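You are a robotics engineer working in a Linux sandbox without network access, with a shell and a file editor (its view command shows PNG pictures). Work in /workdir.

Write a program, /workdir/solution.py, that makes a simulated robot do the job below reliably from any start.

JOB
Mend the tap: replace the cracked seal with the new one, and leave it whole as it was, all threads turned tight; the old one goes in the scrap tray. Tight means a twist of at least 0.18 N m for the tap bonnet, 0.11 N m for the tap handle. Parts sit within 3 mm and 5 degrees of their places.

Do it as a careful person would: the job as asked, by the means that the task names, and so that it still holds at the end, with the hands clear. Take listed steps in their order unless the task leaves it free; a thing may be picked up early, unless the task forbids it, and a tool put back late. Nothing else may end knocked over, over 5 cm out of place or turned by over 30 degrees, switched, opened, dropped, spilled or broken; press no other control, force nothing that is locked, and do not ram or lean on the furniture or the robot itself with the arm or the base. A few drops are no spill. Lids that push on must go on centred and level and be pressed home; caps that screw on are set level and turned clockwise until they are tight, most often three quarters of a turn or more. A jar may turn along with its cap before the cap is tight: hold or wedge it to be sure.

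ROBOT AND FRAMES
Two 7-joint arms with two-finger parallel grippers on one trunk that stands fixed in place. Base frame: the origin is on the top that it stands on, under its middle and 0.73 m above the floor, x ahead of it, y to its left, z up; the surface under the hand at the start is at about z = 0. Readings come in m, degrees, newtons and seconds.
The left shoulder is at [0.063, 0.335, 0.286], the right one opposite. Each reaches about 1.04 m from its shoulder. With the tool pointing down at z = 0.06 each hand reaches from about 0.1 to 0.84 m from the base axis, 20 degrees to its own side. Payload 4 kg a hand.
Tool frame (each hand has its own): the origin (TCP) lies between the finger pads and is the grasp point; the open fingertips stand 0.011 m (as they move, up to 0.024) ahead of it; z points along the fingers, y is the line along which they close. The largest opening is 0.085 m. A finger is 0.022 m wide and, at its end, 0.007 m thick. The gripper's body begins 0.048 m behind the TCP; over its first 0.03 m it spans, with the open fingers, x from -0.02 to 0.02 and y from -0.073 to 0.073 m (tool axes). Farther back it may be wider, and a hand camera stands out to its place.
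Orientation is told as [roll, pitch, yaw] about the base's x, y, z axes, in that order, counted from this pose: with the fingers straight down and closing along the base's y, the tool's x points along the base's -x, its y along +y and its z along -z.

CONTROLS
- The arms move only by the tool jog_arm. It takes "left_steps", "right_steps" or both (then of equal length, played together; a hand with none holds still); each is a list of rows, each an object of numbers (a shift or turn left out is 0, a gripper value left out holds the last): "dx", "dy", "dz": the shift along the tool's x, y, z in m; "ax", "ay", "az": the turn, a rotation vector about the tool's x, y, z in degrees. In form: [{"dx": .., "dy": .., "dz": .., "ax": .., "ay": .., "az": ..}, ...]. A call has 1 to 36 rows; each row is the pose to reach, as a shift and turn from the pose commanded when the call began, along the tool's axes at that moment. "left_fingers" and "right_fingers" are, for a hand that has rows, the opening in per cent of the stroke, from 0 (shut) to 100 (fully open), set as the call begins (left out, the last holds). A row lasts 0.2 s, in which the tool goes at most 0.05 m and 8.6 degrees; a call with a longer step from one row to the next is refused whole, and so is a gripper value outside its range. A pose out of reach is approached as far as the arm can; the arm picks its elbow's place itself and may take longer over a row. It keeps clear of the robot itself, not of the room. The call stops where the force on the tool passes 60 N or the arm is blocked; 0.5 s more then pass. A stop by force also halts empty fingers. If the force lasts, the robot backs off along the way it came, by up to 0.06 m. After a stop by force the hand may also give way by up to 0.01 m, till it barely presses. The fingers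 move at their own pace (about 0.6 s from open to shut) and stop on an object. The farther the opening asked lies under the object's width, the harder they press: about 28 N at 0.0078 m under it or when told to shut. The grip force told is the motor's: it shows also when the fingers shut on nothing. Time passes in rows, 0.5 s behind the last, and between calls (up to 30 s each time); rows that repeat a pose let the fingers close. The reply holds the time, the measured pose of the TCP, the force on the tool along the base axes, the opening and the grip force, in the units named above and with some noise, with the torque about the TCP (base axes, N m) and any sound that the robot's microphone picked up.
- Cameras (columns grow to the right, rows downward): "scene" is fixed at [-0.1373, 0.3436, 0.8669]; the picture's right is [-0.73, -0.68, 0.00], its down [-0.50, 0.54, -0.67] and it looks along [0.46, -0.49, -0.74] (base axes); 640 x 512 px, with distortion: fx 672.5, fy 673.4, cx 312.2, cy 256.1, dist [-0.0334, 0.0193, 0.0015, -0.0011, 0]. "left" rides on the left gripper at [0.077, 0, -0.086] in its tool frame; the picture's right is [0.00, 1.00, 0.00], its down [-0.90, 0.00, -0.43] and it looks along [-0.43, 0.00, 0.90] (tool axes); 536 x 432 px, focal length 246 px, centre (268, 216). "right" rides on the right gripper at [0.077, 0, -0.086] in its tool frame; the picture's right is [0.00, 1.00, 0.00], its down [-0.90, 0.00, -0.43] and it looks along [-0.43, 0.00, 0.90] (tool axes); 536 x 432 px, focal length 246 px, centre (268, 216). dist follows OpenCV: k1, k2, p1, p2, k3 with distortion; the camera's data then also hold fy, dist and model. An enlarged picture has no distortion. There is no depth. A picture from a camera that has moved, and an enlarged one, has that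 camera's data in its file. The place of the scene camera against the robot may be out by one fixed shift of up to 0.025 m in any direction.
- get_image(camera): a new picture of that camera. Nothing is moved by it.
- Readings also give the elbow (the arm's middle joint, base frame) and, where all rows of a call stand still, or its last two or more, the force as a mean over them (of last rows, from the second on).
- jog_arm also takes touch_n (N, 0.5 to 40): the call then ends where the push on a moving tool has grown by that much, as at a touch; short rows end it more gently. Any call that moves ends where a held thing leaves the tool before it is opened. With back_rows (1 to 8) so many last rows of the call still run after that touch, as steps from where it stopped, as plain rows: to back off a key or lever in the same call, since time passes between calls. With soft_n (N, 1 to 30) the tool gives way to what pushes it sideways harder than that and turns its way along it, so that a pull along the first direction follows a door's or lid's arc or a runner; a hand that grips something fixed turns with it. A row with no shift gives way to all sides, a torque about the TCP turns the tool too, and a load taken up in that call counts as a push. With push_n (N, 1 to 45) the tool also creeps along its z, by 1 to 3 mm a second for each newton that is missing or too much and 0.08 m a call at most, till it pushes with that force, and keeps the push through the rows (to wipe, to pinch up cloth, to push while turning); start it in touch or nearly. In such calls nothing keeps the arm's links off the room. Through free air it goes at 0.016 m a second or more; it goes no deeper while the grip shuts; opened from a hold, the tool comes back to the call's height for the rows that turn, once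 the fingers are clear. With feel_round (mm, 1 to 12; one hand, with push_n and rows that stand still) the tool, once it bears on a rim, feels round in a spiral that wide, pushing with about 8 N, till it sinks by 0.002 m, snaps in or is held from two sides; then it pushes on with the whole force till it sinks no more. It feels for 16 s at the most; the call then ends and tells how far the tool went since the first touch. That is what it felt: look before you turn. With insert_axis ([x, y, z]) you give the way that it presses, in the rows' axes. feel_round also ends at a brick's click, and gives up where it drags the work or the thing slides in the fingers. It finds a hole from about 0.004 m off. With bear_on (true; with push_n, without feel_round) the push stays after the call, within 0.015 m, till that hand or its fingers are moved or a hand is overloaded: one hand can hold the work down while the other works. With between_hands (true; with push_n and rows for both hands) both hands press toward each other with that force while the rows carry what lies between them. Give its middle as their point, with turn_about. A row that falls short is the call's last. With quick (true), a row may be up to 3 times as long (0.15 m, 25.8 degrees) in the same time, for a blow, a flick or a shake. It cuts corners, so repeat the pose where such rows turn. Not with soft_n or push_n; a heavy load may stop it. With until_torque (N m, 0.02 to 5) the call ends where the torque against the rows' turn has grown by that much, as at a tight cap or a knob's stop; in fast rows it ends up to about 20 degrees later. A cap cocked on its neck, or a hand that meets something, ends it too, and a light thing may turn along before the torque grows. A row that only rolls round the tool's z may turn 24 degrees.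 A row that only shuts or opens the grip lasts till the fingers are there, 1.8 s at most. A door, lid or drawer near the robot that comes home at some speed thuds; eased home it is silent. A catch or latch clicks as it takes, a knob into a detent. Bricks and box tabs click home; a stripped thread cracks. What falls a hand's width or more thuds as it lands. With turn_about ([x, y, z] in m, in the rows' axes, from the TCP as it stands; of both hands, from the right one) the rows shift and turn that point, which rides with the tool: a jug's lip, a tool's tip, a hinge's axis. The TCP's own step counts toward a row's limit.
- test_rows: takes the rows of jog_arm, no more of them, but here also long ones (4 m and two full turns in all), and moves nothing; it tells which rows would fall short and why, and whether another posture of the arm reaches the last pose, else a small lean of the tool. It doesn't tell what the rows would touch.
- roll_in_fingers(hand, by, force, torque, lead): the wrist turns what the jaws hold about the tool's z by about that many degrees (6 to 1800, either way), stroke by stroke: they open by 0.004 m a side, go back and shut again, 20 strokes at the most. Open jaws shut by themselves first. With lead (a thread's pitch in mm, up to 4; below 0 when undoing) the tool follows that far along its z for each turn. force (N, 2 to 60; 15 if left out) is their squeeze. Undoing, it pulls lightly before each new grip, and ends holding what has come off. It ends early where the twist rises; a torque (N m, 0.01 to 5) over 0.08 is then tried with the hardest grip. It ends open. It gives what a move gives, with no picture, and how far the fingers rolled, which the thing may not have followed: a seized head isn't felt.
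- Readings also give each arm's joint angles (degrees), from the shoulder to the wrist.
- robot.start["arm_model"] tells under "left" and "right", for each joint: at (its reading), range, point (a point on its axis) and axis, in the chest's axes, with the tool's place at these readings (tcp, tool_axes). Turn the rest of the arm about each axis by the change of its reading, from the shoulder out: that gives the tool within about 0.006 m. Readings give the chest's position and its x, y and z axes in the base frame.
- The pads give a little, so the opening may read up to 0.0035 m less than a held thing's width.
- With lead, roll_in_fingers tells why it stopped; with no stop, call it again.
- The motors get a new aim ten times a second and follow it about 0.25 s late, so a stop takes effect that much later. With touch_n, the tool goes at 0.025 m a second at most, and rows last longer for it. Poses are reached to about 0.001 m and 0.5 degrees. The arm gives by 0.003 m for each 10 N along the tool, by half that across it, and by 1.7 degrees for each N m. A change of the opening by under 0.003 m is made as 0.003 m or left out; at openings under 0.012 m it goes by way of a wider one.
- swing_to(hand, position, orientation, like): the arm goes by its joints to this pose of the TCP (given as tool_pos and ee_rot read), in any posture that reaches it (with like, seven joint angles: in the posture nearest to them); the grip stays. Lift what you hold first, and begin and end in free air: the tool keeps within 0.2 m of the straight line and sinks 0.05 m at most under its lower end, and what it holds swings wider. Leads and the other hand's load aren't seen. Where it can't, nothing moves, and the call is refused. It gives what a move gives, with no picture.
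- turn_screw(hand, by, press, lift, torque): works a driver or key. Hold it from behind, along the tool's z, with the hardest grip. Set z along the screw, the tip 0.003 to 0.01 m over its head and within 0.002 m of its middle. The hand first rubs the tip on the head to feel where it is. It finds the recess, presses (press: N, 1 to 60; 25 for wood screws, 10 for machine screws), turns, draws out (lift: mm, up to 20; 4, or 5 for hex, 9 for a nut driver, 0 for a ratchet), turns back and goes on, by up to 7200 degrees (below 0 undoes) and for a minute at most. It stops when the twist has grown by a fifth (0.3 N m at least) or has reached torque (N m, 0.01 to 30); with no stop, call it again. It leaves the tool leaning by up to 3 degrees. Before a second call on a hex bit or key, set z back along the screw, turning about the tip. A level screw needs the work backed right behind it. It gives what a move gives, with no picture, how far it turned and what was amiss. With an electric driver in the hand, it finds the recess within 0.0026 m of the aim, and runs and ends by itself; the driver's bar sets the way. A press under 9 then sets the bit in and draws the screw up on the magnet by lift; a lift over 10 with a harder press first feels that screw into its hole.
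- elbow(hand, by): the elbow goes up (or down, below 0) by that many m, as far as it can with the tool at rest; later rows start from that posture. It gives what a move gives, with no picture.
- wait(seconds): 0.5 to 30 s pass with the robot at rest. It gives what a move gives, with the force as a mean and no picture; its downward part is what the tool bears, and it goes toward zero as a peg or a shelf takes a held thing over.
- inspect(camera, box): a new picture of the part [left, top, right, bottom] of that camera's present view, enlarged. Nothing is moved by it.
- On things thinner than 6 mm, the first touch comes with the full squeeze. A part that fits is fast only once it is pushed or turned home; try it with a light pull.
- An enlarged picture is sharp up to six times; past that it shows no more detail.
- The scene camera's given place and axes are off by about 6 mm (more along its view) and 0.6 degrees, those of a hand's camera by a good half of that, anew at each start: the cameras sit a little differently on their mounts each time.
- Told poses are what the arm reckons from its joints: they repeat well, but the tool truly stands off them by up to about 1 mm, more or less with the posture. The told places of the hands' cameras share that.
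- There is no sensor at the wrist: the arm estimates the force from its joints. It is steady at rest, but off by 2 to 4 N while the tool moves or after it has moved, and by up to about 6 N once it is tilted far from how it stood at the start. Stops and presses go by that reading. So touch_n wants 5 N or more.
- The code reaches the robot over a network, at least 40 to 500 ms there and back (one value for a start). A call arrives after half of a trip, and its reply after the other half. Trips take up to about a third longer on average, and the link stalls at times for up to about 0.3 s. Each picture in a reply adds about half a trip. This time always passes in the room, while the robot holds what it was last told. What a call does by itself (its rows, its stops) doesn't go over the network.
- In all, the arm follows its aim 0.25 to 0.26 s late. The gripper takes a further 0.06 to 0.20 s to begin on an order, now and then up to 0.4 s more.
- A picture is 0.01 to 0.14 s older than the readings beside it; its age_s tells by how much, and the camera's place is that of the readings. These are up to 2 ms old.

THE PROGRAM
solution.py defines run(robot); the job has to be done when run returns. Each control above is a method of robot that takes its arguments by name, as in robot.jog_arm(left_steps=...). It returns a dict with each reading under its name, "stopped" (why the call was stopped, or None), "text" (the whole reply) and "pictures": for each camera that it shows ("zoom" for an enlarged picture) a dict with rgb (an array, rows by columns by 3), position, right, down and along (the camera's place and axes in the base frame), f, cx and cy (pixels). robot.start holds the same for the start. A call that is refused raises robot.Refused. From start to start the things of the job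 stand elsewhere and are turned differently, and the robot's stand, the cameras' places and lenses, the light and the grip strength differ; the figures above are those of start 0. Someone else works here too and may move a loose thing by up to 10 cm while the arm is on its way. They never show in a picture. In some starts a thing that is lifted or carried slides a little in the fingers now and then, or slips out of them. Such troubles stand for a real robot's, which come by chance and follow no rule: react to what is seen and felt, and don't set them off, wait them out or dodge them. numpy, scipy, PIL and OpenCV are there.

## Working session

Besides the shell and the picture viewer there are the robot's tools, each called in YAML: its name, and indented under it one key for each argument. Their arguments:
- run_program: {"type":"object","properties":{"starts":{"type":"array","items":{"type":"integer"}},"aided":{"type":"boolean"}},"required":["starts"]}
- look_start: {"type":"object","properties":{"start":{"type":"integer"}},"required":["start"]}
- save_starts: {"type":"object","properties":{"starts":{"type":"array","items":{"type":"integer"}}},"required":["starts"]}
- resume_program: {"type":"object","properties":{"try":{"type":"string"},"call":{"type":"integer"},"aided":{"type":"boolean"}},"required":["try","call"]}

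Start 0 reads:
t: 0.0
left_tool_pos: [0.3362, 0.1694, 0.4592]
left_ee_rot: [0.0, -0.3, -0.1]
left_ft_force: [0.0, 0.0, 0.0]
left_ft_torque: [0.0, 0.0, 0.0]
left_width: 0.0851
left_finger_force: 0.1
left_joint angles: [29.2, 1.4, -0.9, 77.2, 0.2, 101.2, 149.9]
left_elbow: [0.0721, 0.3299, 0.7061]
right_tool_pos: [0.3603, -0.1091, 0.4233]
right_ee_rot: [0.0, 0.0, 0.0]
right_ft_force: [0.0, 0.0, 0.0]
right_ft_torque: [0.0, 0.0, 0.0]
right_width: 0.0851
right_finger_force: 0.1
right_joint angles: [35.3, 8.2, -1.0, 76.3, 0.1, 95.5, 143.7]
right_elbow: [0.1119, -0.3001, 0.7019]
chest position: [-0.0002, -0.0, 0.2856]
chest axes: [[1.0, -0.0004, 0.0], [0.0004, 1.0, 0.0], [0.0, 0.0, 1.0]]
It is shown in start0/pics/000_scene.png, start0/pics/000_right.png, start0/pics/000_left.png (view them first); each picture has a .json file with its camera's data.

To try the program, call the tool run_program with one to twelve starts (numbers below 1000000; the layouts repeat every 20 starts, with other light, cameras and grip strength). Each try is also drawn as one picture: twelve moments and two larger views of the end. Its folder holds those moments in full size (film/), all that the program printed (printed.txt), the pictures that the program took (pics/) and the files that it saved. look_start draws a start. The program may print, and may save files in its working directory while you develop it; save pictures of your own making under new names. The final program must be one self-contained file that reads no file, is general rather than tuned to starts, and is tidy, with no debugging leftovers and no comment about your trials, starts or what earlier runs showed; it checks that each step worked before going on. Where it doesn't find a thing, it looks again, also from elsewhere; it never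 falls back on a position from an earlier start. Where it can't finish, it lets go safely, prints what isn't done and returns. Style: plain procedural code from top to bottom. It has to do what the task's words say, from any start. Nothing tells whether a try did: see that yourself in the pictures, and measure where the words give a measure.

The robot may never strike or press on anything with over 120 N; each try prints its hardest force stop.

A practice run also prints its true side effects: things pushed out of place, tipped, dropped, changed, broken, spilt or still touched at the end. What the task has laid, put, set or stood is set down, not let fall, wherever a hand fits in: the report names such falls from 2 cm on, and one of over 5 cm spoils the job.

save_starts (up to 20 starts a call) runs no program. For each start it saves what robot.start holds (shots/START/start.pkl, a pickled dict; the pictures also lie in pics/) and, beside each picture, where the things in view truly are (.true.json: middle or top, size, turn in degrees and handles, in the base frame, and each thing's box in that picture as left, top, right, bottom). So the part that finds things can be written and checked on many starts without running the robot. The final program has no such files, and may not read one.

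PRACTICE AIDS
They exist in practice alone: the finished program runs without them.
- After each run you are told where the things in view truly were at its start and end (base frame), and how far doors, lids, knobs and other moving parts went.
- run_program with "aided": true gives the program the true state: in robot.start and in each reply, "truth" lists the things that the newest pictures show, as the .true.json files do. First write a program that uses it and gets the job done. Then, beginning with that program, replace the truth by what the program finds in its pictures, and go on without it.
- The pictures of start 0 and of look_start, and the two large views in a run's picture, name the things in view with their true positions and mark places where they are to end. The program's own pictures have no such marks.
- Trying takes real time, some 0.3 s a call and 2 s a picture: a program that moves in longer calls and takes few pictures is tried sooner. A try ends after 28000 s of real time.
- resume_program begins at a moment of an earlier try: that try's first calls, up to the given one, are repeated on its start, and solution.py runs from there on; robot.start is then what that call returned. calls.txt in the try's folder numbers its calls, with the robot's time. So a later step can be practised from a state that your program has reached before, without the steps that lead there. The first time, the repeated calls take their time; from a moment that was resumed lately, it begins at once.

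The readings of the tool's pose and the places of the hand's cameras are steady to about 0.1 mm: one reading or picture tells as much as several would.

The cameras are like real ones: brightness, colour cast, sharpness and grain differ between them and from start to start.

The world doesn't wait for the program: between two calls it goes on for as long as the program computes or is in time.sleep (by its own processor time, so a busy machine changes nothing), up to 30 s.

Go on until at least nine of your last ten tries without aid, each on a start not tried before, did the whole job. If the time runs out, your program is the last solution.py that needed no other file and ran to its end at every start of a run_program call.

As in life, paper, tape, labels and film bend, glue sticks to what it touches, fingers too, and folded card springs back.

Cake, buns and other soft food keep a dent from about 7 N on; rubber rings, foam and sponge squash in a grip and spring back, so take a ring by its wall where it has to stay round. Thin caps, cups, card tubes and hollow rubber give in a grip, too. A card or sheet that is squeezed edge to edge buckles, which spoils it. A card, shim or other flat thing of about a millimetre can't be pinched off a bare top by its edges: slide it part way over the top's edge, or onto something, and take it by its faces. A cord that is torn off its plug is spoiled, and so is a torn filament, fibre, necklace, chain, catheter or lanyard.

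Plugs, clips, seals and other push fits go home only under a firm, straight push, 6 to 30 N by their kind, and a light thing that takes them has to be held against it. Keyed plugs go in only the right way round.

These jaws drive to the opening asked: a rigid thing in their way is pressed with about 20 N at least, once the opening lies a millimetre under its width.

```bash
cd /workdir; ls -laR . | head -50; cat start0/pics/*.json; nproc; free -g; python3 -V
```

```text
.:
total 16
drwxr-xr-x  4 agent agent 4096 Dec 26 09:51 .
drwxr-xr-x 22 root  root  4096 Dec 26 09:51 ..
drwxr-xr-x  2 agent agent 4096 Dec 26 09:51 pics
drwxr-xr-x  3 agent agent 4096 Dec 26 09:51 start0

./pics:
total 8
drwxr-xr-x 2 agent agent 4096 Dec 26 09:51 .
drwxr-xr-x 4 agent agent 4096 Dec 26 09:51 ..

./start0:
total 12
drwxr-xr-x 3 agent agent 4096 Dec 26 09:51 .
drwxr-xr-x 4 agent agent 4096 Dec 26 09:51 ..
drwxr-xr-x 2 agent agent 4096 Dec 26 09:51 pics

./start0/pics:
total 1068
drwxr-xr-x 2 agent agent   4096 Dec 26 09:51 .
drwxr-xr-x 3 agent agent   4096 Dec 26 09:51 ..
-rw-r--r-- 1 agent agent    191 Jan  1  1970 000_left.json
-rw-r--r-- 1 agent agent 285749 Jan  1  1970 000_left.png
-rw-r--r-- 1 agent agent    194 Jan  1  1970 000_right.json
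-rw-r--r-- 1 agent agent 306712 Jan  1  1970 000_right.png
-rw-r--r-- 1 agent agent    276 Jan  1  1970 000_scene.json
-rw-r--r-- 1 agent agent 476824 Jan  1  1970 000_scene.png
{"position": [0.2586, 0.1696, 0.5452], "right": [0.002, 1.0, 0.001], "down": [0.9004, -0.0022, 0.4351], "along": [0.4351, -0.0, -0.9004], "f": 245.5, "cx": 268.0, "cy": 216.0, "age_s": 0.026}{"position": [0.2833, -0.1088, 0.5105], "right": [0.0017, 1.0, 0.001], "down": [0.9019, -0.002, 0.4318], "along": [0.4318, 0.0002, -0.9019], "f": 245.5, "cx": 268.0, "cy": 216.0, "age_s": 0.049}{"position": [-0.1373, 0.3436, 0.8669], "right": [-0.732, -0.6813, 0.0], "down": [-0.5036, 0.541, -0.6735], "along": [0.4589, -0.493, -0.7392], "f": 672.5, "cx": 312.2, "cy": 256.1, "fy": 673.4, "dist": [-0.0334, 0.0193, 0.0015, -0.0011, 0], "model": "radial", "age_s": 0.052}2
               total        used        free      shared  buff/cache   available
Mem:               3           0           3           0           0           3
Swap:              0           0           0
Python 3.13.15
```

View /workdir/start0/pics/000_scene.png

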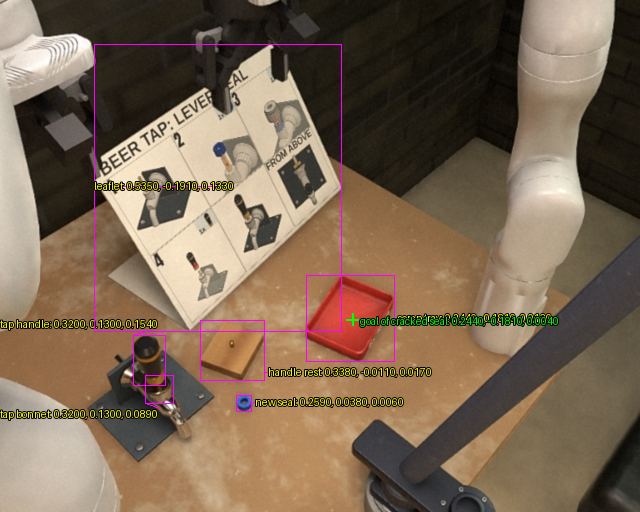

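View /workdir/start0/pics/000_right.png

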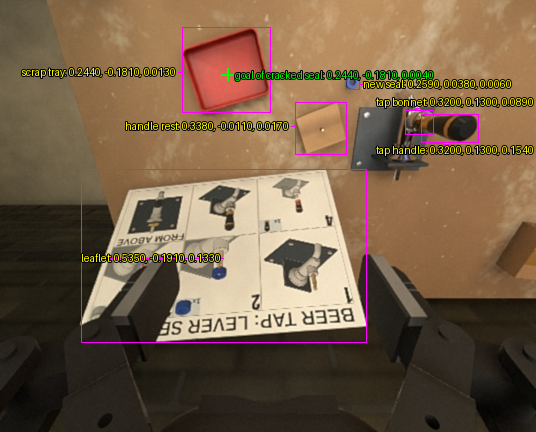

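View /workdir/start0/pics/000_left.png

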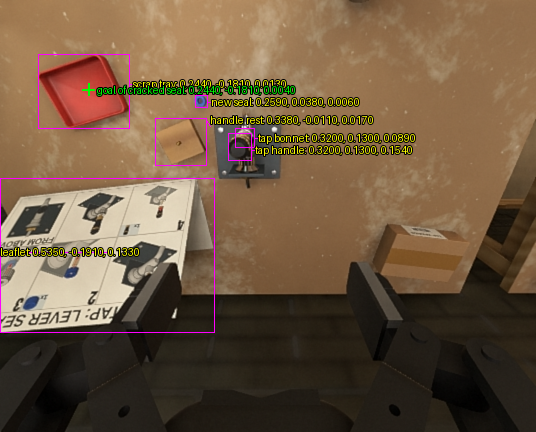

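save_starts:
  starts: [0,1,2,3,4,5,6,7,8,9,10,11,12,13,14,15,16,17,18,19]

```text
shots/0: start.pkl, pics/000_scene.true.json, pics/000_right.true.json, pics/000_left.true.json
shots/1: start.pkl, pics/000_scene.true.json, pics/000_right.true.json, pics/000_left.true.json
shots/2: start.pkl, pics/000_scene.true.json, pics/000_right.true.json, pics/000_left.true.json
shots/3: start.pkl, pics/000_scene.true.json, pics/000_right.true.json, pics/000_left.true.json
shots/4: start.pkl, pics/000_scene.true.json, pics/000_right.true.json, pics/000_left.true.json
shots/5: start.pkl, pics/000_scene.true.json, pics/000_right.true.json, pics/000_left.true.json
shots/6: start.pkl, pics/000_scene.true.json, pics/000_right.true.json, pics/000_left.true.json
shots/7: start.pkl, pics/000_scene.true.json, pics/000_right.true.json, pics/000_left.true.json
shots/8: start.pkl, pics/000_scene.true.json, pics/000_right.true.json, pics/000_left.true.json
shots/9: start.pkl, pics/000_scene.true.json, pics/000_right.true.json, pics/000_left.true.json
shots/10: start.pkl, pics/000_scene.true.json, pics/000_right.true.json, pics/000_left.true.json
shots/11: start.pkl, pics/000_scene.true.json, pics/000_right.true.json, pics/000_left.true.json
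shots/12: start.pkl, pics/000_scene.true.json, pics/000_right.true.json, pics/000_left.true.json
shots/13: start.pkl, pics/000_scene.true.json, pics/000_right.true.json, pics/000_left.true.json
shots/14: start.pkl, pics/000_scene.true.json, pics/000_right.true.json, pics/000_left.true.json
shots/15: start.pkl, pics/000_scene.true.json, pics/000_right.true.json, pics/000_left.true.json
shots/16: start.pkl, pics/000_scene.true.json, pics/000_right.true.json, pics/000_left.true.json
shots/17: start.pkl, pics/000_scene.true.json, pics/000_right.true.json, pics/000_left.true.json
shots/18: start.pkl, pics/000_scene.true.json, pics/000_right.true.json, pics/000_left.true.json
shots/19: start.pkl, pics/000_scene.true.json, pics/000_right.true.json, pics/000_left.true.json
```

```bash
cd /workdir; cat shots/0/pics/000_scene.true.json; echo; python3 -c "
import pickle
d=pickle.load(open('shots/0/start.pkl','rb'))
for k,v in d.items():
    if k=='pictures':
        for c,p in v.items(): print(c,{a:(b if a!='rgb' else b.shape) for a,b in p.items()})
    else: print(k,':',v)
"; pip list 2>/dev/null
```

```text
{"time_s": 0.0, "things": [{"name": "new seal", "centre": [0.259, 0.038, 0.006], "size": [0.021, 0.021, 0.011], "yaw": -177.0, "tilt": 0, "foot_top_z": [0.0, 0.011], "box": [236, 395, 251, 411]}, {"name": "tap bonnet", "centre": [0.32, 0.13, 0.089], "size": [0.035, 0.035, 0.023], "yaw": -90.0, "tilt": 0, "foot_top_z": [0.078, 0.101], "box": [145, 375, 173, 403]}, {"name": "tap handle", "centre": [0.32, 0.13, 0.154], "size": [0.031, 0.031, 0.079], "yaw": -90.0, "tilt": 0, "foot_top_z": [0.114, 0.193], "box": [133, 335, 165, 385]}, {"name": "drip scrap", "top": [0.244, -0.181, 0.004], "size": [0.124, 0.094], "yaw": -76.0}, {"name": "leaflet", "centre": [0.535, -0.191, 0.133],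 "size": [0.42, 0.193, 0.265], "yaw": -84.0, "tilt": 0, "foot_top_z": [0.0, 0.265], "box": [94, 44, 341, 331]}, {"name": "handle rest", "centre": [0.338, -0.011, 0.017], "size": [0.08, 0.07, 0.033], "yaw": -69.0, "tilt": 0, "foot_top_z": [0.0, 0.033], "box": [200, 320, 264, 380]}, {"name": "scrap tray", "centre": [0.244, -0.181, 0.013], "size": [0.13, 0.1, 0.025], "yaw": -76.0, "tilt": 0, "foot_top_z": [0.0, 0.025], "box": [306, 275, 394, 361]}]}
stopped : None
text : t: 0.0
left_tool_pos: [0.3362, 0.1694, 0.4592]
left_ee_rot: [0.0, -0.3, -0.1]
left_ft_force: [0.0, 0.0, 0.0]
left_ft_torque: [0.0, 0.0, 0.0]
left_width: 0.0851
left_finger_force: 0.1
left_joint angles: [29.2, 1.4, -0.9, 77.2, 0.2, 101.2, 149.9]
left_elbow: [0.0721, 0.3299, 0.7061]
right_tool_pos: [0.3603, -0.1091, 0.4233]
right_ee_rot: [0.0, 0.0, 0.0]
right_ft_force: [0.0, 0.0, 0.0]
right_ft_torque: [0.0, 0.0, 0.0]
right_width: 0.0851
right_finger_force: 0.1
right_joint angles: [35.3, 8.2, -1.0, 76.3, 0.1, 95.5, 143.7]
right_elbow: [0.1119, -0.3001, 0.7019]
chest position: [-0.0002, -0.0, 0.2856]
chest axes: [[1.0, -0.0004, 0.0], [0.0004, 1.0, 0.0], [0.0, 0.0, 1.0]]
t : 0.0
left_tool_pos : [0.3362, 0.1694, 0.4592]
left_ee_rot : [0.0, -0.3, -0.1]
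left_ft_force : [0.0, 0.0, 0.0]
left_ft_torque : [0.0, 0.0, 0.0]
left_width : 0.0851
left_finger_force : 0.1
left_joint angles : [29.2, 1.4, -0.9, 77.2, 0.2, 101.2, 149.9]
left_elbow : [0.0721, 0.3299, 0.7061]
right_tool_pos : [0.3603, -0.1091, 0.4233]
right_ee_rot : [0.0, 0.0, 0.0]
right_ft_force : [0.0, 0.0, 0.0]
right_ft_torque : [0.0, 0.0, 0.0]
right_width : 0.0851
right_finger_force : 0.1
right_joint angles : [35.3, 8.2, -1.0, 76.3, 0.1, 95.5, 143.7]
right_elbow : [0.1119, -0.3001, 0.7019]
chest position : [-0.0002, -0.0, 0.2856]
chest axes : [[1.0, -0.0004, 0.0], [0.0004, 1.0, 0.0], [0.0, 0.0, 1.0]]
scene {'position': array([-0.1373,  0.3436,  0.8669]), 'right': array([-0.732 , -0.6813,  0.    ]), 'down': array([-0.5036,  0.541 , -0.6735]), 'along': array([ 0.4589, -0.493 , -0.7392]), 'f': 672.5, 'cx': 312.2, 'cy': 256.1, 'fy': 673.4, 'dist': array([-0.0334,  0.0193,  0.0015, -0.0011,  0.    ]), 'model': 'radial', 'age_s': 0.052, 'rgb': (512, 640, 3)}
right {'position': array([ 0.2833, -0.1088,  0.5105]), 'right': array([0.0017, 1.    , 0.001 ]), 'down': array([ 0.9019, -0.002 ,  0.4318]), 'along': array([ 4.318e-01,  2.000e-04, -9.019e-01]), 'f': 245.5, 'cx': 268.0, 'cy': 216.0, 'age_s': 0.049, 'rgb': (432, 536, 3)}
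left {'position': array([0.2586, 0.1696, 0.5452]), 'right': array([0.002, 1.   , 0.001]), 'down': array([ 0.9004, -0.0022,  0.4351]), 'along': array([ 0.4351, -0.    , -0.9004]), 'f': 245.5, 'cx': 268.0, 'cy': 216.0, 'age_s': 0.026, 'rgb': (432, 536, 3)}
arm_model : {'left': {'at': [29.2, 1.42, -0.93, 77.17, 0.19, 101.21, 149.94], 'range': [[-175.0, 175.0], [-126.0, 126.0], [-175.0, 175.0], [2.0, 145.0], [-175.0, 175.0], [-117.0, 117.0], [-175.0, 175.0]], 'point': [[0.06, 0.33, -0.1283], [0.0626, 0.3347, 0.0], [0.0703, 0.3377, 0.2104], [0.0716, 0.3297, 0.4207], [0.2451, 0.2216, 0.4619], [0.3349, 0.1693, 0.4828], [0.3355, 0.1693, 0.3154]], 'axis': [[0.0, 0.0, -1.0], [0.4878, 0.8729, 0.0], [0.0216, -0.0121, 0.9997], [0.502, 0.8649, -0.0004], [0.8478, -0.492, 0.1978], [0.5014, 0.8652, 0.0028], [0.0045, 0.0007, -1.0]], 'slides': [False, False, False, False, False, False, False], 'tcp': [0.3362, 0.1694, 0.1733], 'tool_axes': [[-1.0, 0.0006, -0.0045], [0.0006, 1.0, 0.0007], [0.0045, 0.0007, -1.0]]}, 'right': {'at': [35.33, 8.19, -1.0, 76.27, 0.12, 95.49, 143.68], 'range': [[-175.0, 175.0], [-126.0, 126.0], [-175.0, 175.0], [2.0, 145.0], [-175.0, 175.0], [-117.0, 117.0], [-175.0, 175.0]], 'point': [[0.06, -0.33, -0.1283], [0.0631, -0.3344, 0.0], [0.0912, -0.3223, 0.2083], [0.1119, -0.2998, 0.4165], [0.2753, -0.1718, 0.4367], [0.3602, -0.1092, 0.4469], [0.3602, -0.109, 0.2794]], 'axis': [[0.0, 0.0, 1.0], [-0.5783, 0.8158, 0.0], [-0.1162, -0.0824, -0.9898], [-0.5923, 0.8057, 0.0025], [-0.8021, -0.5893, -0.0966], [-0.5921, 0.8059, 0.0003], [-0.0006, -0.0008, 1.0]], 'slides': [False, False, False, False, False, False, False], 'tcp': [0.3603, -0.1089, 0.1374], 'tool_axes': [[-1.0, 0.0002, -0.0006], [0.0002, 1.0, 0.0008], [0.0006, 0.0008, -1.0]]}}
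```

```bash
cd /workdir; mkdir -p w; python3 -c "
from PIL import Image
import pickle
for part in range(2):
  W=Image.new('RGB',(640*3,512*4))
  for i in range(10):
    d=pickle.load(open(f'shots/{part*10+i}/start.pkl','rb'))
    W.paste(Image.fromarray(d['pictures']['scene']['rgb']),(640*(i%3),512*(i//3)))
  W.save(f'w/scenes{part}.png')
"
```

```text
(no output)
```

View /workdir/w/scenes0.png

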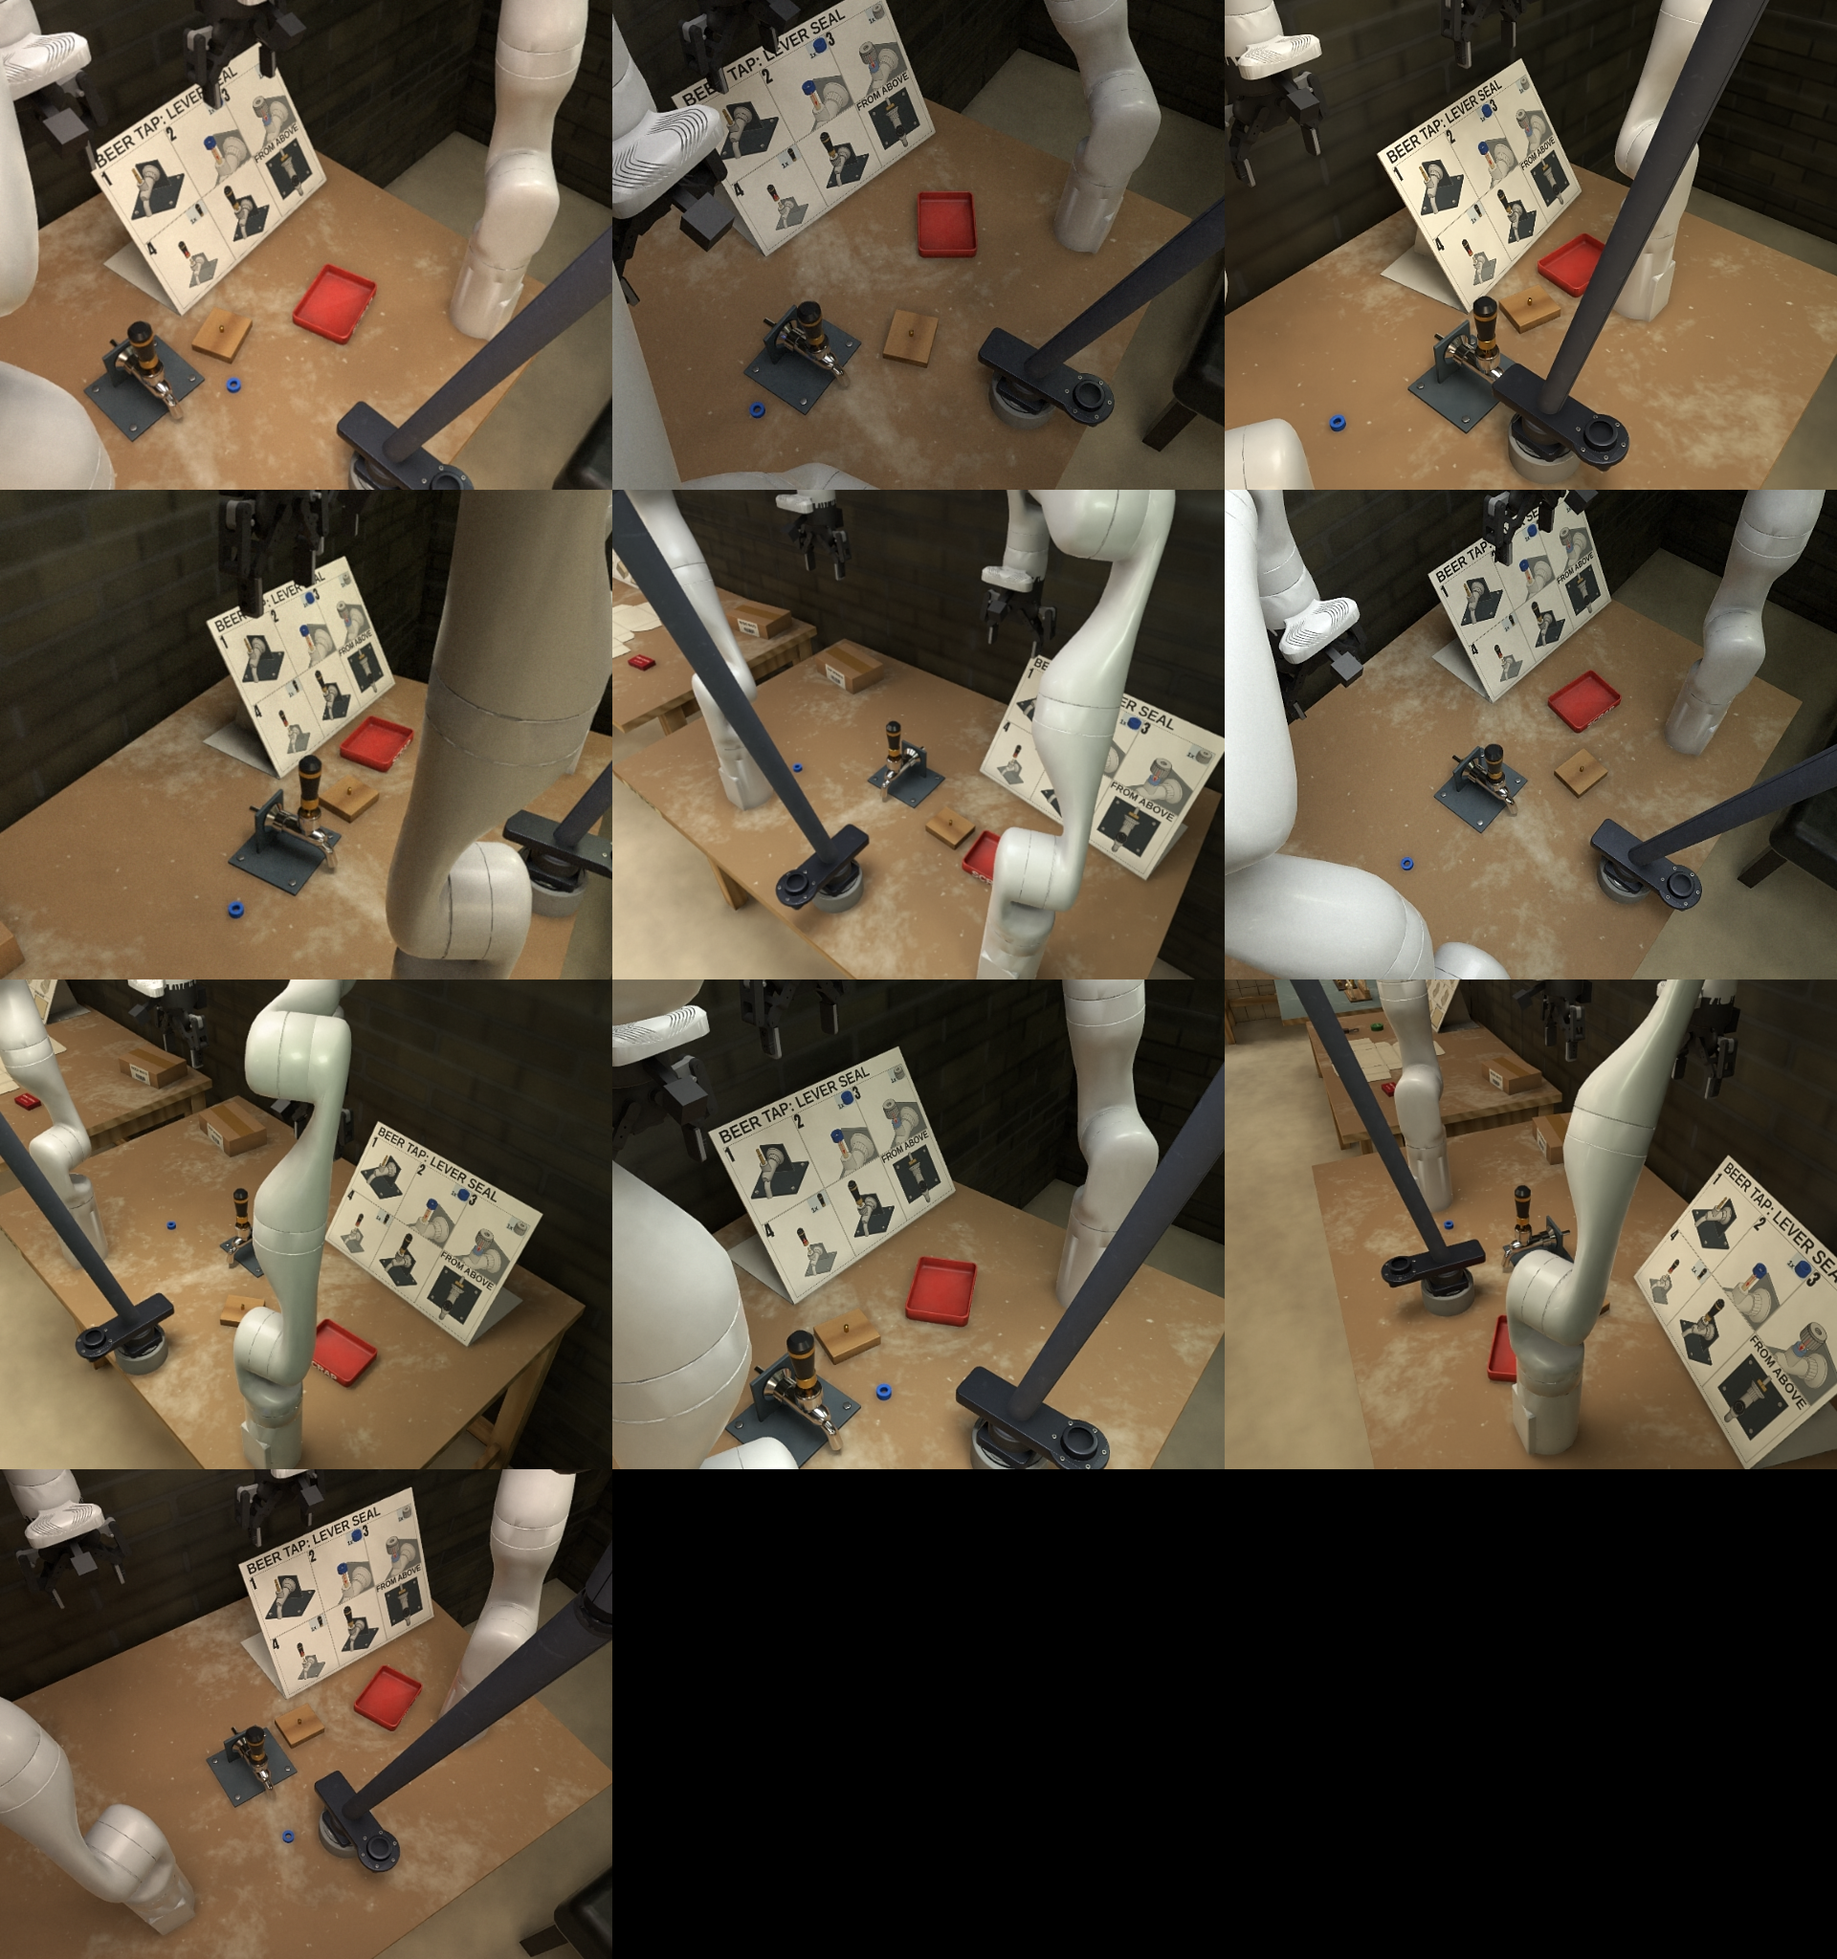

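```bash
cd /workdir; python3 -c "
import json,pickle
for i in range(20):
    T={}
    for c in ['scene','left','right']:
        for t in json.load(open(f'shots/{i}/pics/000_{c}.true.json'))['things']: T[t['name']]=t
    d=pickle.load(open(f'shots/{i}/start.pkl','rb'))
    print(i,d['left_tool_pos'],d['right_tool_pos'],d['chest position'])
    for n in sorted(T):
        t=T[n]
        if n!='drip scrap':print('   ',n,t.get('centre',t.get('top')),t['size'],t['yaw'],t.get('foot_top_z') if 'tap' in n else '')
"
```

```text
0 [0.3362, 0.1694, 0.4592] [0.3603, -0.1091, 0.4233] [-0.0002, -0.0, 0.2856]
    handle rest [0.338, -0.011, 0.017] [0.08, 0.07, 0.033] -69.0 
    leaflet [0.535, -0.191, 0.133] [0.42, 0.193, 0.265] -84.0 
    new seal [0.259, 0.038, 0.006] [0.021, 0.021, 0.011] -177.0 
    scrap tray [0.244, -0.181, 0.013] [0.13, 0.1, 0.025] -76.0 
    tap bonnet [0.32, 0.13, 0.089] [0.035, 0.035, 0.023] -90.0 [0.078, 0.101]
    tap handle [0.32, 0.13, 0.154] [0.031, 0.031, 0.079] -90.0 [0.114, 0.193]
1 [0.2739, 0.2586, 0.4672] [0.4597, -0.0224, 0.3933] [-0.0002, -0.0002, 0.286]
    leaflet [0.533, -0.205, 0.133] [0.42, 0.193, 0.265] -101.0 
    new seal [0.312, 0.233, 0.006] [0.021, 0.021, 0.011] -60.0 
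    tap bonnet [0.27, 0.13, 0.089] [0.035, 0.035, 0.023] -90.0 [0.078, 0.101]
    tap handle [0.27, 0.13, 0.154] [0.031, 0.031, 0.079] -90.0 [0.114, 0.193]
2 [0.3691, 0.0718, 0.3476] [0.2969, -0.2312, 0.4156] [-0.0001, 0.0, 0.2859]
    handle rest [0.182, -0.191, 0.017] [0.08, 0.07, 0.033] -110.0 
    leaflet [0.383, -0.314, 0.133] [0.42, 0.193, 0.265] -81.0 
    new seal [0.249, 0.154, 0.006] [0.021, 0.021, 0.011] -32.0 
    scrap tray [0.18, -0.334, 0.013] [0.13, 0.1, 0.025] -97.0 
    tap bonnet [0.12, -0.02, 0.089] [0.035, 0.035, 0.023] -90.0 [0.078, 0.101]
    tap handle [0.12, -0.02, 0.154] [0.031, 0.031, 0.079] -90.0 [0.114, 0.193]
3 [0.3102, 0.213, 0.4578] [0.3762, -0.0158, 0.4421] [-0.0, 0.0001, 0.2857]
    handle rest [0.329, -0.018, 0.017] [0.08, 0.07, 0.033] -101.0 
    leaflet [0.536, -0.224, 0.133] [0.42, 0.193, 0.265] -95.0 
    new seal [0.355, 0.266, 0.006] [0.021, 0.021, 0.011] 22.0 
    tap bonnet [0.32, 0.13, 0.089] [0.035, 0.035, 0.023] -90.0 [0.078, 0.101]
    tap handle [0.32, 0.13, 0.154] [0.031, 0.031, 0.079] -90.0 [0.114, 0.193]
4 [0.3953, 0.373, 0.4097] [0.453, -0.0748, 0.3479] [0.0001, 0.0001, 0.2859]
    handle rest [0.248, -0.087, 0.017] [0.08, 0.07, 0.033] -94.0 
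    leaflet [0.503, -0.262, 0.133] [0.42, 0.193, 0.265] -99.0 
    new seal [0.178, 0.309, 0.006] [0.021, 0.021, 0.011] 58.0 
    scrap tray [0.234, -0.219, 0.013] [0.13, 0.1, 0.025] -86.0 
    tap bonnet [0.27, 0.08, 0.089] [0.035, 0.035, 0.023] -90.0 [0.078, 0.101]
    tap handle [0.27, 0.08, 0.154] [0.031, 0.031, 0.079] -90.0 [0.114, 0.193]
    tap spares carton [0.56, 0.5, 0.028] [0.18, 0.12, 0.055] -98.0 [0.0, 0.055]
5 [0.4259, 0.1732, 0.3739] [0.3473, -0.1449, 0.4518] [-0.0, -0.0, 0.286]
    leaflet [0.504, -0.353, 0.133] [0.42, 0.193, 0.265] -94.0 
    new seal [0.314, 0.225, 0.006] [0.021, 0.021, 0.011] 98.0 
    tap bonnet [0.27, 0.03, 0.089] [0.035, 0.035, 0.023] -90.0 [0.078, 0.101]
    tap handle [0.27, 0.03, 0.154] [0.031, 0.031, 0.079] -90.0 [0.114, 0.193]
6 [0.3074, 0.2181, 0.456] [0.3611, -0.1056, 0.385] [-0.0001, -0.0001, 0.2858]
    handle rest [0.21, -0.053, 0.017] [0.08, 0.07, 0.033] -53.0 
    leaflet [0.588, -0.209, 0.133] [0.42, 0.193, 0.265] -91.0 
    new seal [0.256, 0.282, 0.006] [0.021, 0.021, 0.011] 162.0 
    scrap tray [0.28, -0.257, 0.013] [0.13, 0.1, 0.025] -82.0 
    tap bonnet [0.32, 0.08, 0.089] [0.035, 0.035, 0.023] -90.0 [0.078, 0.101]
    tap handle [0.32, 0.08, 0.154] [0.031, 0.031, 0.079] -90.0 [0.114, 0.193]
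7 [0.3269, 0.1861, 0.4059] [0.3719, -0.0581, 0.4514] [-0.0001, 0.0002, 0.286]
    handle rest [0.3, -0.019, 0.017] [0.08, 0.07, 0.033] -110.0 
    leaflet [0.5, -0.232, 0.133] [0.42, 0.193, 0.265] -93.0 
    new seal [0.19, 0.024, 0.006] [0.021, 0.021, 0.011] 89.0 
    tap bonnet [0.22, 0.13, 0.089] [0.035, 0.035, 0.023] -90.0 [0.078, 0.101]
    tap handle [0.22, 0.13, 0.154] [0.031, 0.031, 0.079] -90.0 [0.114, 0.193]
8 [0.3228, 0.1933, 0.385] [0.4567, -0.0535, 0.3856] [-0.0, 0.0001, 0.2858]
    handle rest [0.227, -0.122, 0.017] [0.08, 0.07, 0.033] -75.0 
    leaflet [0.419, -0.318, 0.133] [0.42, 0.193, 0.265] -99.0 
    new seal [0.065, 0.219, 0.006] [0.021, 0.021, 0.011] -16.0 
    tap bonnet [0.17, 0.03, 0.089] [0.035, 0.035, 0.023] -90.0 [0.078, 0.101]
    tap handle [0.17, 0.03, 0.154] [0.031, 0.031, 0.079] -90.0 [0.114, 0.193]
9 [0.4106, 0.2081, 0.3862] [0.3636, -0.0962, 0.392] [-0.0002, -0.0001, 0.2858]
    handle rest [0.234, -0.048, 0.017] [0.08, 0.07, 0.033] -92.0 
    leaflet [0.409, -0.267, 0.133] [0.42, 0.193, 0.265] -88.0 
    new seal [0.047, 0.095, 0.006] [0.021, 0.021, 0.011] 36.0 
    scrap tray [0.19, -0.242, 0.013] [0.13, 0.1, 0.025] -66.0 
    tap bonnet [0.17, 0.08, 0.089] [0.035, 0.035, 0.023] -90.0 [0.078, 0.101]
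    tap handle [0.17, 0.08, 0.154] [0.031, 0.031, 0.079] -90.0 [0.114, 0.193]
10 [0.3237, 0.192, 0.3941] [0.3592, -0.1116, 0.406] [-0.0001, 0.0001, 0.2857]
    handle rest [0.243, -0.113, 0.017] [0.08, 0.07, 0.033] -91.0 
    leaflet [0.502, -0.308, 0.133] [0.42, 0.193, 0.265] -90.0 
    new seal [0.353, 0.289, 0.006] [0.021, 0.021, 0.011] -47.0 
    scrap tray [0.282, -0.272, 0.013] [0.13, 0.1, 0.025] -61.0 
    tap bonnet [0.27, 0.03, 0.089] [0.035, 0.035, 0.023] -90.0 [0.078, 0.101]
    tap handle [0.27, 0.03, 0.154] [0.031, 0.031, 0.079] -90.0 [0.114, 0.193]
11 [0.3329, 0.3175, 0.4262] [0.375, -0.0276, 0.348] [0.0001, -0.0001, 0.2859]
    handle rest [0.251, -0.037, 0.017] [0.08, 0.07, 0.033] -74.0 
    leaflet [0.521, -0.218, 0.133] [0.42, 0.193, 0.265] -73.0 
    new seal [0.153, 0.238, 0.006] [0.021, 0.021, 0.011] 155.0 
    scrap tray [0.226, -0.207, 0.013] [0.13, 0.1, 0.025] -71.0 
    tap bonnet [0.27, 0.13, 0.089] [0.035, 0.035, 0.023] -90.0 [0.078, 0.101]
    tap handle [0.27, 0.13, 0.154] [0.031, 0.031, 0.079] -90.0 [0.114, 0.193]
12 [0.2603, 0.2718, 0.4742] [0.4558, 0.0603, 0.392] [0.0001, 0.0001, 0.2859]
    leaflet [0.455, -0.241, 0.133] [0.42, 0.193, 0.265] -82.0 
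    new seal [0.102, 0.173, 0.006] [0.021, 0.021, 0.011] 116.0 
    tap bonnet [0.17, 0.13, 0.089] [0.035, 0.035, 0.023] -90.0 [0.078, 0.101]
    tap handle [0.17, 0.13, 0.154] [0.031, 0.031, 0.079] -90.0 [0.114, 0.193]
13 [0.3576, 0.2892, 0.4068] [0.3725, -0.0521, 0.4253] [0.0, -0.0001, 0.2859]
    handle rest [0.204, -0.049, 0.017] [0.08, 0.07, 0.033] -76.0 
    leaflet [0.496, -0.265, 0.133] [0.42, 0.193, 0.265] -95.0 
    new seal [0.243, 0.218, 0.006] [0.021, 0.021, 0.011] -176.0 
    tap bonnet [0.27, 0.08, 0.089] [0.035, 0.035, 0.023] -90.0 [0.078, 0.101]
    tap handle [0.27, 0.08, 0.154] [0.031, 0.031, 0.079] -90.0 [0.114, 0.193]
14 [0.3202, 0.4391, 0.4467] [0.4581, 0.0406, 0.3971] [0.0001, -0.0003, 0.2856]
    leaflet [0.481, -0.196, 0.133] [0.42, 0.193, 0.265] -87.0 
    new seal [0.311, 0.221, 0.006] [0.021, 0.021, 0.011] -112.0 
    tap bonnet [0.17, 0.18, 0.089] [0.035, 0.035, 0.023] -90.0 [0.078, 0.101]
    tap handle [0.17, 0.18, 0.154] [0.031, 0.031, 0.079] -90.0 [0.114, 0.193]
15 [0.3333, 0.1746, 0.4551] [0.3589, -0.1134, 0.4467] [0.0, 0.0001, 0.2856]
    new seal [0.312, 0.2, 0.006] [0.021, 0.021, 0.011] 49.0 
    tap bonnet [0.32, 0.08, 0.089] [0.035, 0.035, 0.023] -90.0 [0.078, 0.101]
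    tap handle [0.32, 0.08, 0.154] [0.031, 0.031, 0.079] -90.0 [0.114, 0.193]
16 [0.3896, 0.4913, 0.3693] [0.3758, 0.019, 0.4482] [0.0001, -0.0, 0.2859]
    leaflet [0.424, -0.154, 0.133] [0.42, 0.193, 0.265] -94.0 
    new seal [0.311, 0.286, 0.006] [0.021, 0.021, 0.011] -171.0 
    tap bonnet [0.17, 0.13, 0.089] [0.035, 0.035, 0.023] -90.0 [0.078, 0.101]
    tap handle [0.17, 0.13, 0.154] [0.031, 0.031, 0.079] -90.0 [0.114, 0.193]
    tap spares carton [0.46, 0.55, 0.028] [0.18, 0.12, 0.055] -98.0 [0.0, 0.055]
17 [0.3978, 0.4847, 0.3942] [0.4556, 0.0684, 0.39] [-0.0, -0.0, 0.2859]
    handle rest [0.241, 0.014, 0.017] [0.08, 0.07, 0.033] -101.0 
    leaflet [0.479, -0.09, 0.133] [0.42, 0.193, 0.265] -98.0 
    new seal [0.138, 0.263, 0.006] [0.021, 0.021, 0.011] 29.0 
    tap bonnet [0.22, 0.18, 0.089] [0.035, 0.035, 0.023] -90.0 [0.078, 0.101]
    tap handle [0.22, 0.18, 0.154] [0.031, 0.031, 0.079] -90.0 [0.114, 0.193]
    tap spares carton [0.51, 0.6, 0.028] [0.18, 0.12, 0.055] -98.0 [0.0, 0.055]
18 [0.3326, 0.1752, 0.4309] [0.3619, -0.1024, 0.3478] [0.0001, 0.0002, 0.2858]
    handle rest [0.204, 0.047, 0.017] [0.08, 0.07, 0.033] -124.0 
    leaflet [0.59, -0.261, 0.133] [0.42, 0.193, 0.265] -81.0 
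    new seal [0.344, 0.264, 0.006] [0.021, 0.021, 0.011] -58.0 
    scrap tray [0.303, -0.243, 0.013] [0.13, 0.1, 0.025] -125.0 
    tap bonnet [0.32, 0.08, 0.089] [0.035, 0.035, 0.023] -90.0 [0.078, 0.101]
    tap handle [0.32, 0.08, 0.154] [0.031, 0.031, 0.079] -90.0 [0.114, 0.193]
19 [0.2869, 0.2436, 0.4611] [0.371, -0.0583, 0.4763] [0.0001, 0.0003, 0.2858]
    new seal [0.168, 0.253, 0.006] [0.021, 0.021, 0.011] 86.0 
    tap bonnet [0.22, 0.08, 0.089] [0.035, 0.035, 0.023] -90.0 [0.078, 0.101]
    tap handle [0.22, 0.08, 0.154] [0.031, 0.031, 0.079] -90.0 [0.114, 0.193]
```

```bash
cd /workdir; cat > w/lib.py <<'EOF'
import numpy as np, cv2, pickle
from scipy.spatial.transform import Rotation as Rot
from PIL import Image

R0 = np.diag([-1.0, 1.0, -1.0])
def rot_of(rpy):
    return Rot.from_euler('xyz', rpy, degrees=True).as_matrix() @ R0
def rpy_of(R):
    return Rot.from_matrix(R @ R0.T).as_euler('xyz', degrees=True)
S = {}
def note(r):
    S['last'] = r if 'left_tool_pos' in r else S['last']
    return r
def pose(h):
    r = S['last']
    return np.array(r[h + '_tool_pos']), rot_of(r[h + '_ee_rot'])
def rows_to(h, p, R, step=0.04, ang=8.0):
    p0, Ra = pose(h)
    d = Ra.T @ (np.array(p) - p0)
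    a = Rot.from_matrix(Ra.T @ R).as_rotvec(degrees=True)
    n = int(max(1, np.ceil(np.linalg.norm(d) / step), np.ceil(np.linalg.norm(a) / ang)))
    return [dict(zip(['dx','dy','dz','ax','ay','az'], map(float, np.r_[d, a] * (i + 1) / n))) for i in range(n)]
def move(robot, h, p, R, fingers=None, step=0.04, **kw):
    rows = rows_to(h, p, R, step)
    k = {h + '_steps': rows}
    if fingers is not None: k[h + '_fingers'] = fingers
    r = note(robot.jog_arm(**k, **kw))
    return r
def brief(r, h):
    print({k.replace(h+'_',''): v for k, v in r.items() if k.startswith(h) and 'elbow' not in k}, r['stopped'])
def keep(name, pic):
    pickle.dump(pic, open(name + '.pkl', 'wb'))
    Image.fromarray(pic['rgb']).save(name + '.png')
def project(pic, P):
    d = np.asarray(P) - pic['position']
    z = d @ pic['along']
    return np.stack([pic['cx'] + pic['f'] * (d @ pic['right']) / z, pic['cy'] + pic['f'] * (d @ pic['down']) / z], -1)
EOF
cat > w/e1.py <<'EOF'
def run(robot):
    note(robot.start)
    r = robot.inspect(camera='scene', box=[80,30,360,340]); print(r['text']); print(r.keys()); keep('z_leaf', r['pictures']['zoom'])
    print({k:(v if k!='rgb' else v.shape) for k,v in r['pictures']['zoom'].items()})
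    r = robot.inspect(camera='right', box=[80,165,370,345]); keep('z_leaf2', r['pictures']['zoom'])
    print({k:(v if k!='rgb' else v.shape) for k,v in r['pictures']['zoom'].items()})
    r = robot.inspect(camera='scene', box=[90,325,230,465]); keep('z_tap', r['pictures']['zoom'])
    r = move(robot, 'right', [0.36,-0.17,0.33], rot_of([0,-25,0])); print(r['text']); print(r.keys(), r['pictures'].keys())
    r = robot.get_image(camera='right'); keep('r_leaf', r['pictures']['right'])
    for i,(b) in enumerate([[100,60,280,240],[260,60,440,240],[100,200,280,380],[260,200,440,380]]):
        r = robot.inspect(camera='right', box=b); keep('r_leaf%d'%i, r['pictures']['zoom'])
    r = move(robot, 'right', [0.30,-0.30,0.40], rot_of([0,0,0]))
    r = move(robot, 'left', [0.32,0.13,0.24], rot_of([0,0,0])); print(r['text'])
    r = robot.get_image(camera='left'); keep('l_tap', r['pictures']['left'])
    p = project(r['pictures']['left'], [0.32,0.13,0.13])
    r = robot.inspect(camera='left', box=[int(p[0]-70),int(p[1]-70),int(p[0]+70),int(p[1]+70)]); keep('l_tapz', r['pictures']['zoom'])
    r = move(robot, 'left', [0.32,0.24,0.24], rot_of([0,0,90])); print(r['text'])
    r = move(robot, 'left', [0.32,0.22,0.14], rot_of([0,-35,-90])); print(r['text'])
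EOF
python3 - <<'EOF'
s=open('/workdir/w/e1.py').read()
s=s.replace("""    r = move(robot, 'left', [0.32,0.24,0.24], rot_of([0,0,90])); print(r['text'])
    r = move(robot, 'left', [0.32,0.22,0.14], rot_of([0,-35,-90])); print(r['text'])
""","""    r = move(robot, 'left', [0.32,0.24,0.26], rot_of([0,0,-90])); print(r['text'])
    r = move(robot, 'left', [0.32,0.21,0.12], rot_of([0,-35,-90])); print(r['text'])
    r = robot.get_image(camera='left'); keep('l_side', r['pictures']['left'])
    for i,z in enumerate([0.16,0.09]):
        p = project(r['pictures']['left'], [0.32,0.13,z])
        q = robot.inspect(camera='left', box=[int(p[0]-60),int(p[1]-60),int(p[0]+60),int(p[1]+60)]); keep('l_sidez%d'%i, q['pictures']['zoom'])
""")
open('/workdir/w/e1.py','w').write(s)
EOF
cat w/lib.py w/e1.py > solution.py
```

```text
(no output)
```

run_program:
  starts: [0]
  aided: true

```text
start 0: the program crashed; ended at 13 s after 17 calls; force stops 0; side effects: none; picture: runs/002_start0/film.png
truly, at the start (base frame, m): new seal middle [0.259, 0.038, 0.006], turned -177.0 degrees; tap bonnet middle [0.32, 0.13, 0.089], turned -90.0 degrees; tap handle middle [0.32, 0.13, 0.154], turned -90.0 degrees; drip scrap top [0.244, -0.181, 0.004], turned -76.0 degrees; leaflet middle [0.535, -0.191, 0.133], turned -84.0 degrees; handle rest middle [0.338, -0.011, 0.017], turned -69.0 degrees; scrap tray middle [0.244, -0.181, 0.013], turned -76.0 degrees
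truly, at the end (base frame, m): new seal middle [0.259, 0.038, 0.006], turned -177.0 degrees; tap bonnet middle [0.32, 0.13, 0.089], turned -90.0 degrees; tap handle middle [0.32, 0.13, 0.154], turned -90.0 degrees; drip scrap top [0.244, -0.181, 0.004], turned -76.0 degrees; handle rest middle [0.338, -0.011, 0.017], turned -69.0 degrees; leaflet middle [0.535, -0.191, 0.133], turned -84.0 degrees; scrap tray middle [0.244, -0.181, 0.013], turned -76.0 degrees
[-0.19, 0.1, 0.03]
right_width: 0.0851
right_finger_force: 0.1
right_joint angles: [30.8, -11.1, 18.2, 98.6, 3.5, 92.0, 167.4]
right_elbow: [-0.0051, -0.375, 0.6991]
left joints allow a turn about the tool's z of: [30.0, -320.0]
chest position: [-0.0002, -0.0, 0.2856]
chest axes: [[1.0, 0.0, 0.0], [0.0, 1.0, 0.0], [0.0, 0.0, 1.0]]
t: 11.3
left_tool_pos: [0.3205, 0.2404, 0.2608]
left_ee_rot: [0.1, -0.5, -89.6]
left_ft_force: [-1.4, -0.2, -0.6]
left_ft_torque: [-0.04, -0.23, -0.15]
left_width: 0.0851
left_finger_force: 0.0
left_joint angles: [-34.8, 60.0, -122.7, 115.6, 48.2, 101.3, 175.2]
left_elbow: [0.3479, 0.5491, 0.501]
right_tool_pos: [0.2993, -0.3, 0.4007]
right_ee_rot: [-0.1, 0.1, 0.2]
right_ft_force: [0.6, 0.4, 1.2]
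right_ft_torque: [-0.17, 0.08, 0.03]
right_width: 0.0851
right_finger_force: 0.1
right_joint angles: [30.8, -11.1, 18.2, 98.6, 3.5, 92.0, 167.4]
right_elbow: [-0.0049, -0.376, 0.6989]
left joints allow a turn about the tool's z of: [10.0, -360.0]
chest position: [-0.0002, -0.0, 0.2856]
chest axes: [[1.0, 0.0, 0.0], [0.0, 1.0, 0.0], [0.0, 0.0, 1.0]]
t: 13.0
left_tool_pos: [0.3184, 0.2103, 0.1196]
left_ee_rot: [-0.5, -35.0, -89.5]
left_ft_force: [-2.5, 1.0, 1.6]
left_ft_torque: [0.13, -0.1, 0.13]
left_width: 0.0851
left_finger_force: 0.0
left_joint angles: [-42.2, 109.2, -134.5, 137.3, 71.9, 98.8, 175.3]
left_elbow: [0.3451, 0.6099, 0.152]
right_tool_pos: [0.2993, -0.2999, 0.4007]
right_ee_rot: [-0.1, 0.1, 0.2]
right_ft_force: [0.7, 0.5, 1.0]
right_ft_torque: [-0.21, 0.0, -0.02]
right_width: 0.0851
right_finger_force: 0.1
right_joint angles: [30.8, -11.1, 18.2, 98.6, 3.5, 92.0, 167.4]
right_elbow: [-0.0049, -0.376, 0.6989]
left joints allow a turn about the tool's z of: [0.0, -360.0]
chest position: [-0.0002, -0.0, 0.2856]
chest axes: [[1.0, 0.0, 0.0], [0.0, 1.0, 0.0], [0.0, 0.0, 1.0]]
Traceback (most recent call last):
  File "solution.py", line 59, in run
    q = robot.inspect(camera='left', box=[int(p[0]-60),int(p[1]-60),int(p[0]+60),int(p[1]+60)]); keep('l_sidez%d'%i, q['pictures']['zoom'])
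Refused: 439 is not a number from 0 to 432
```

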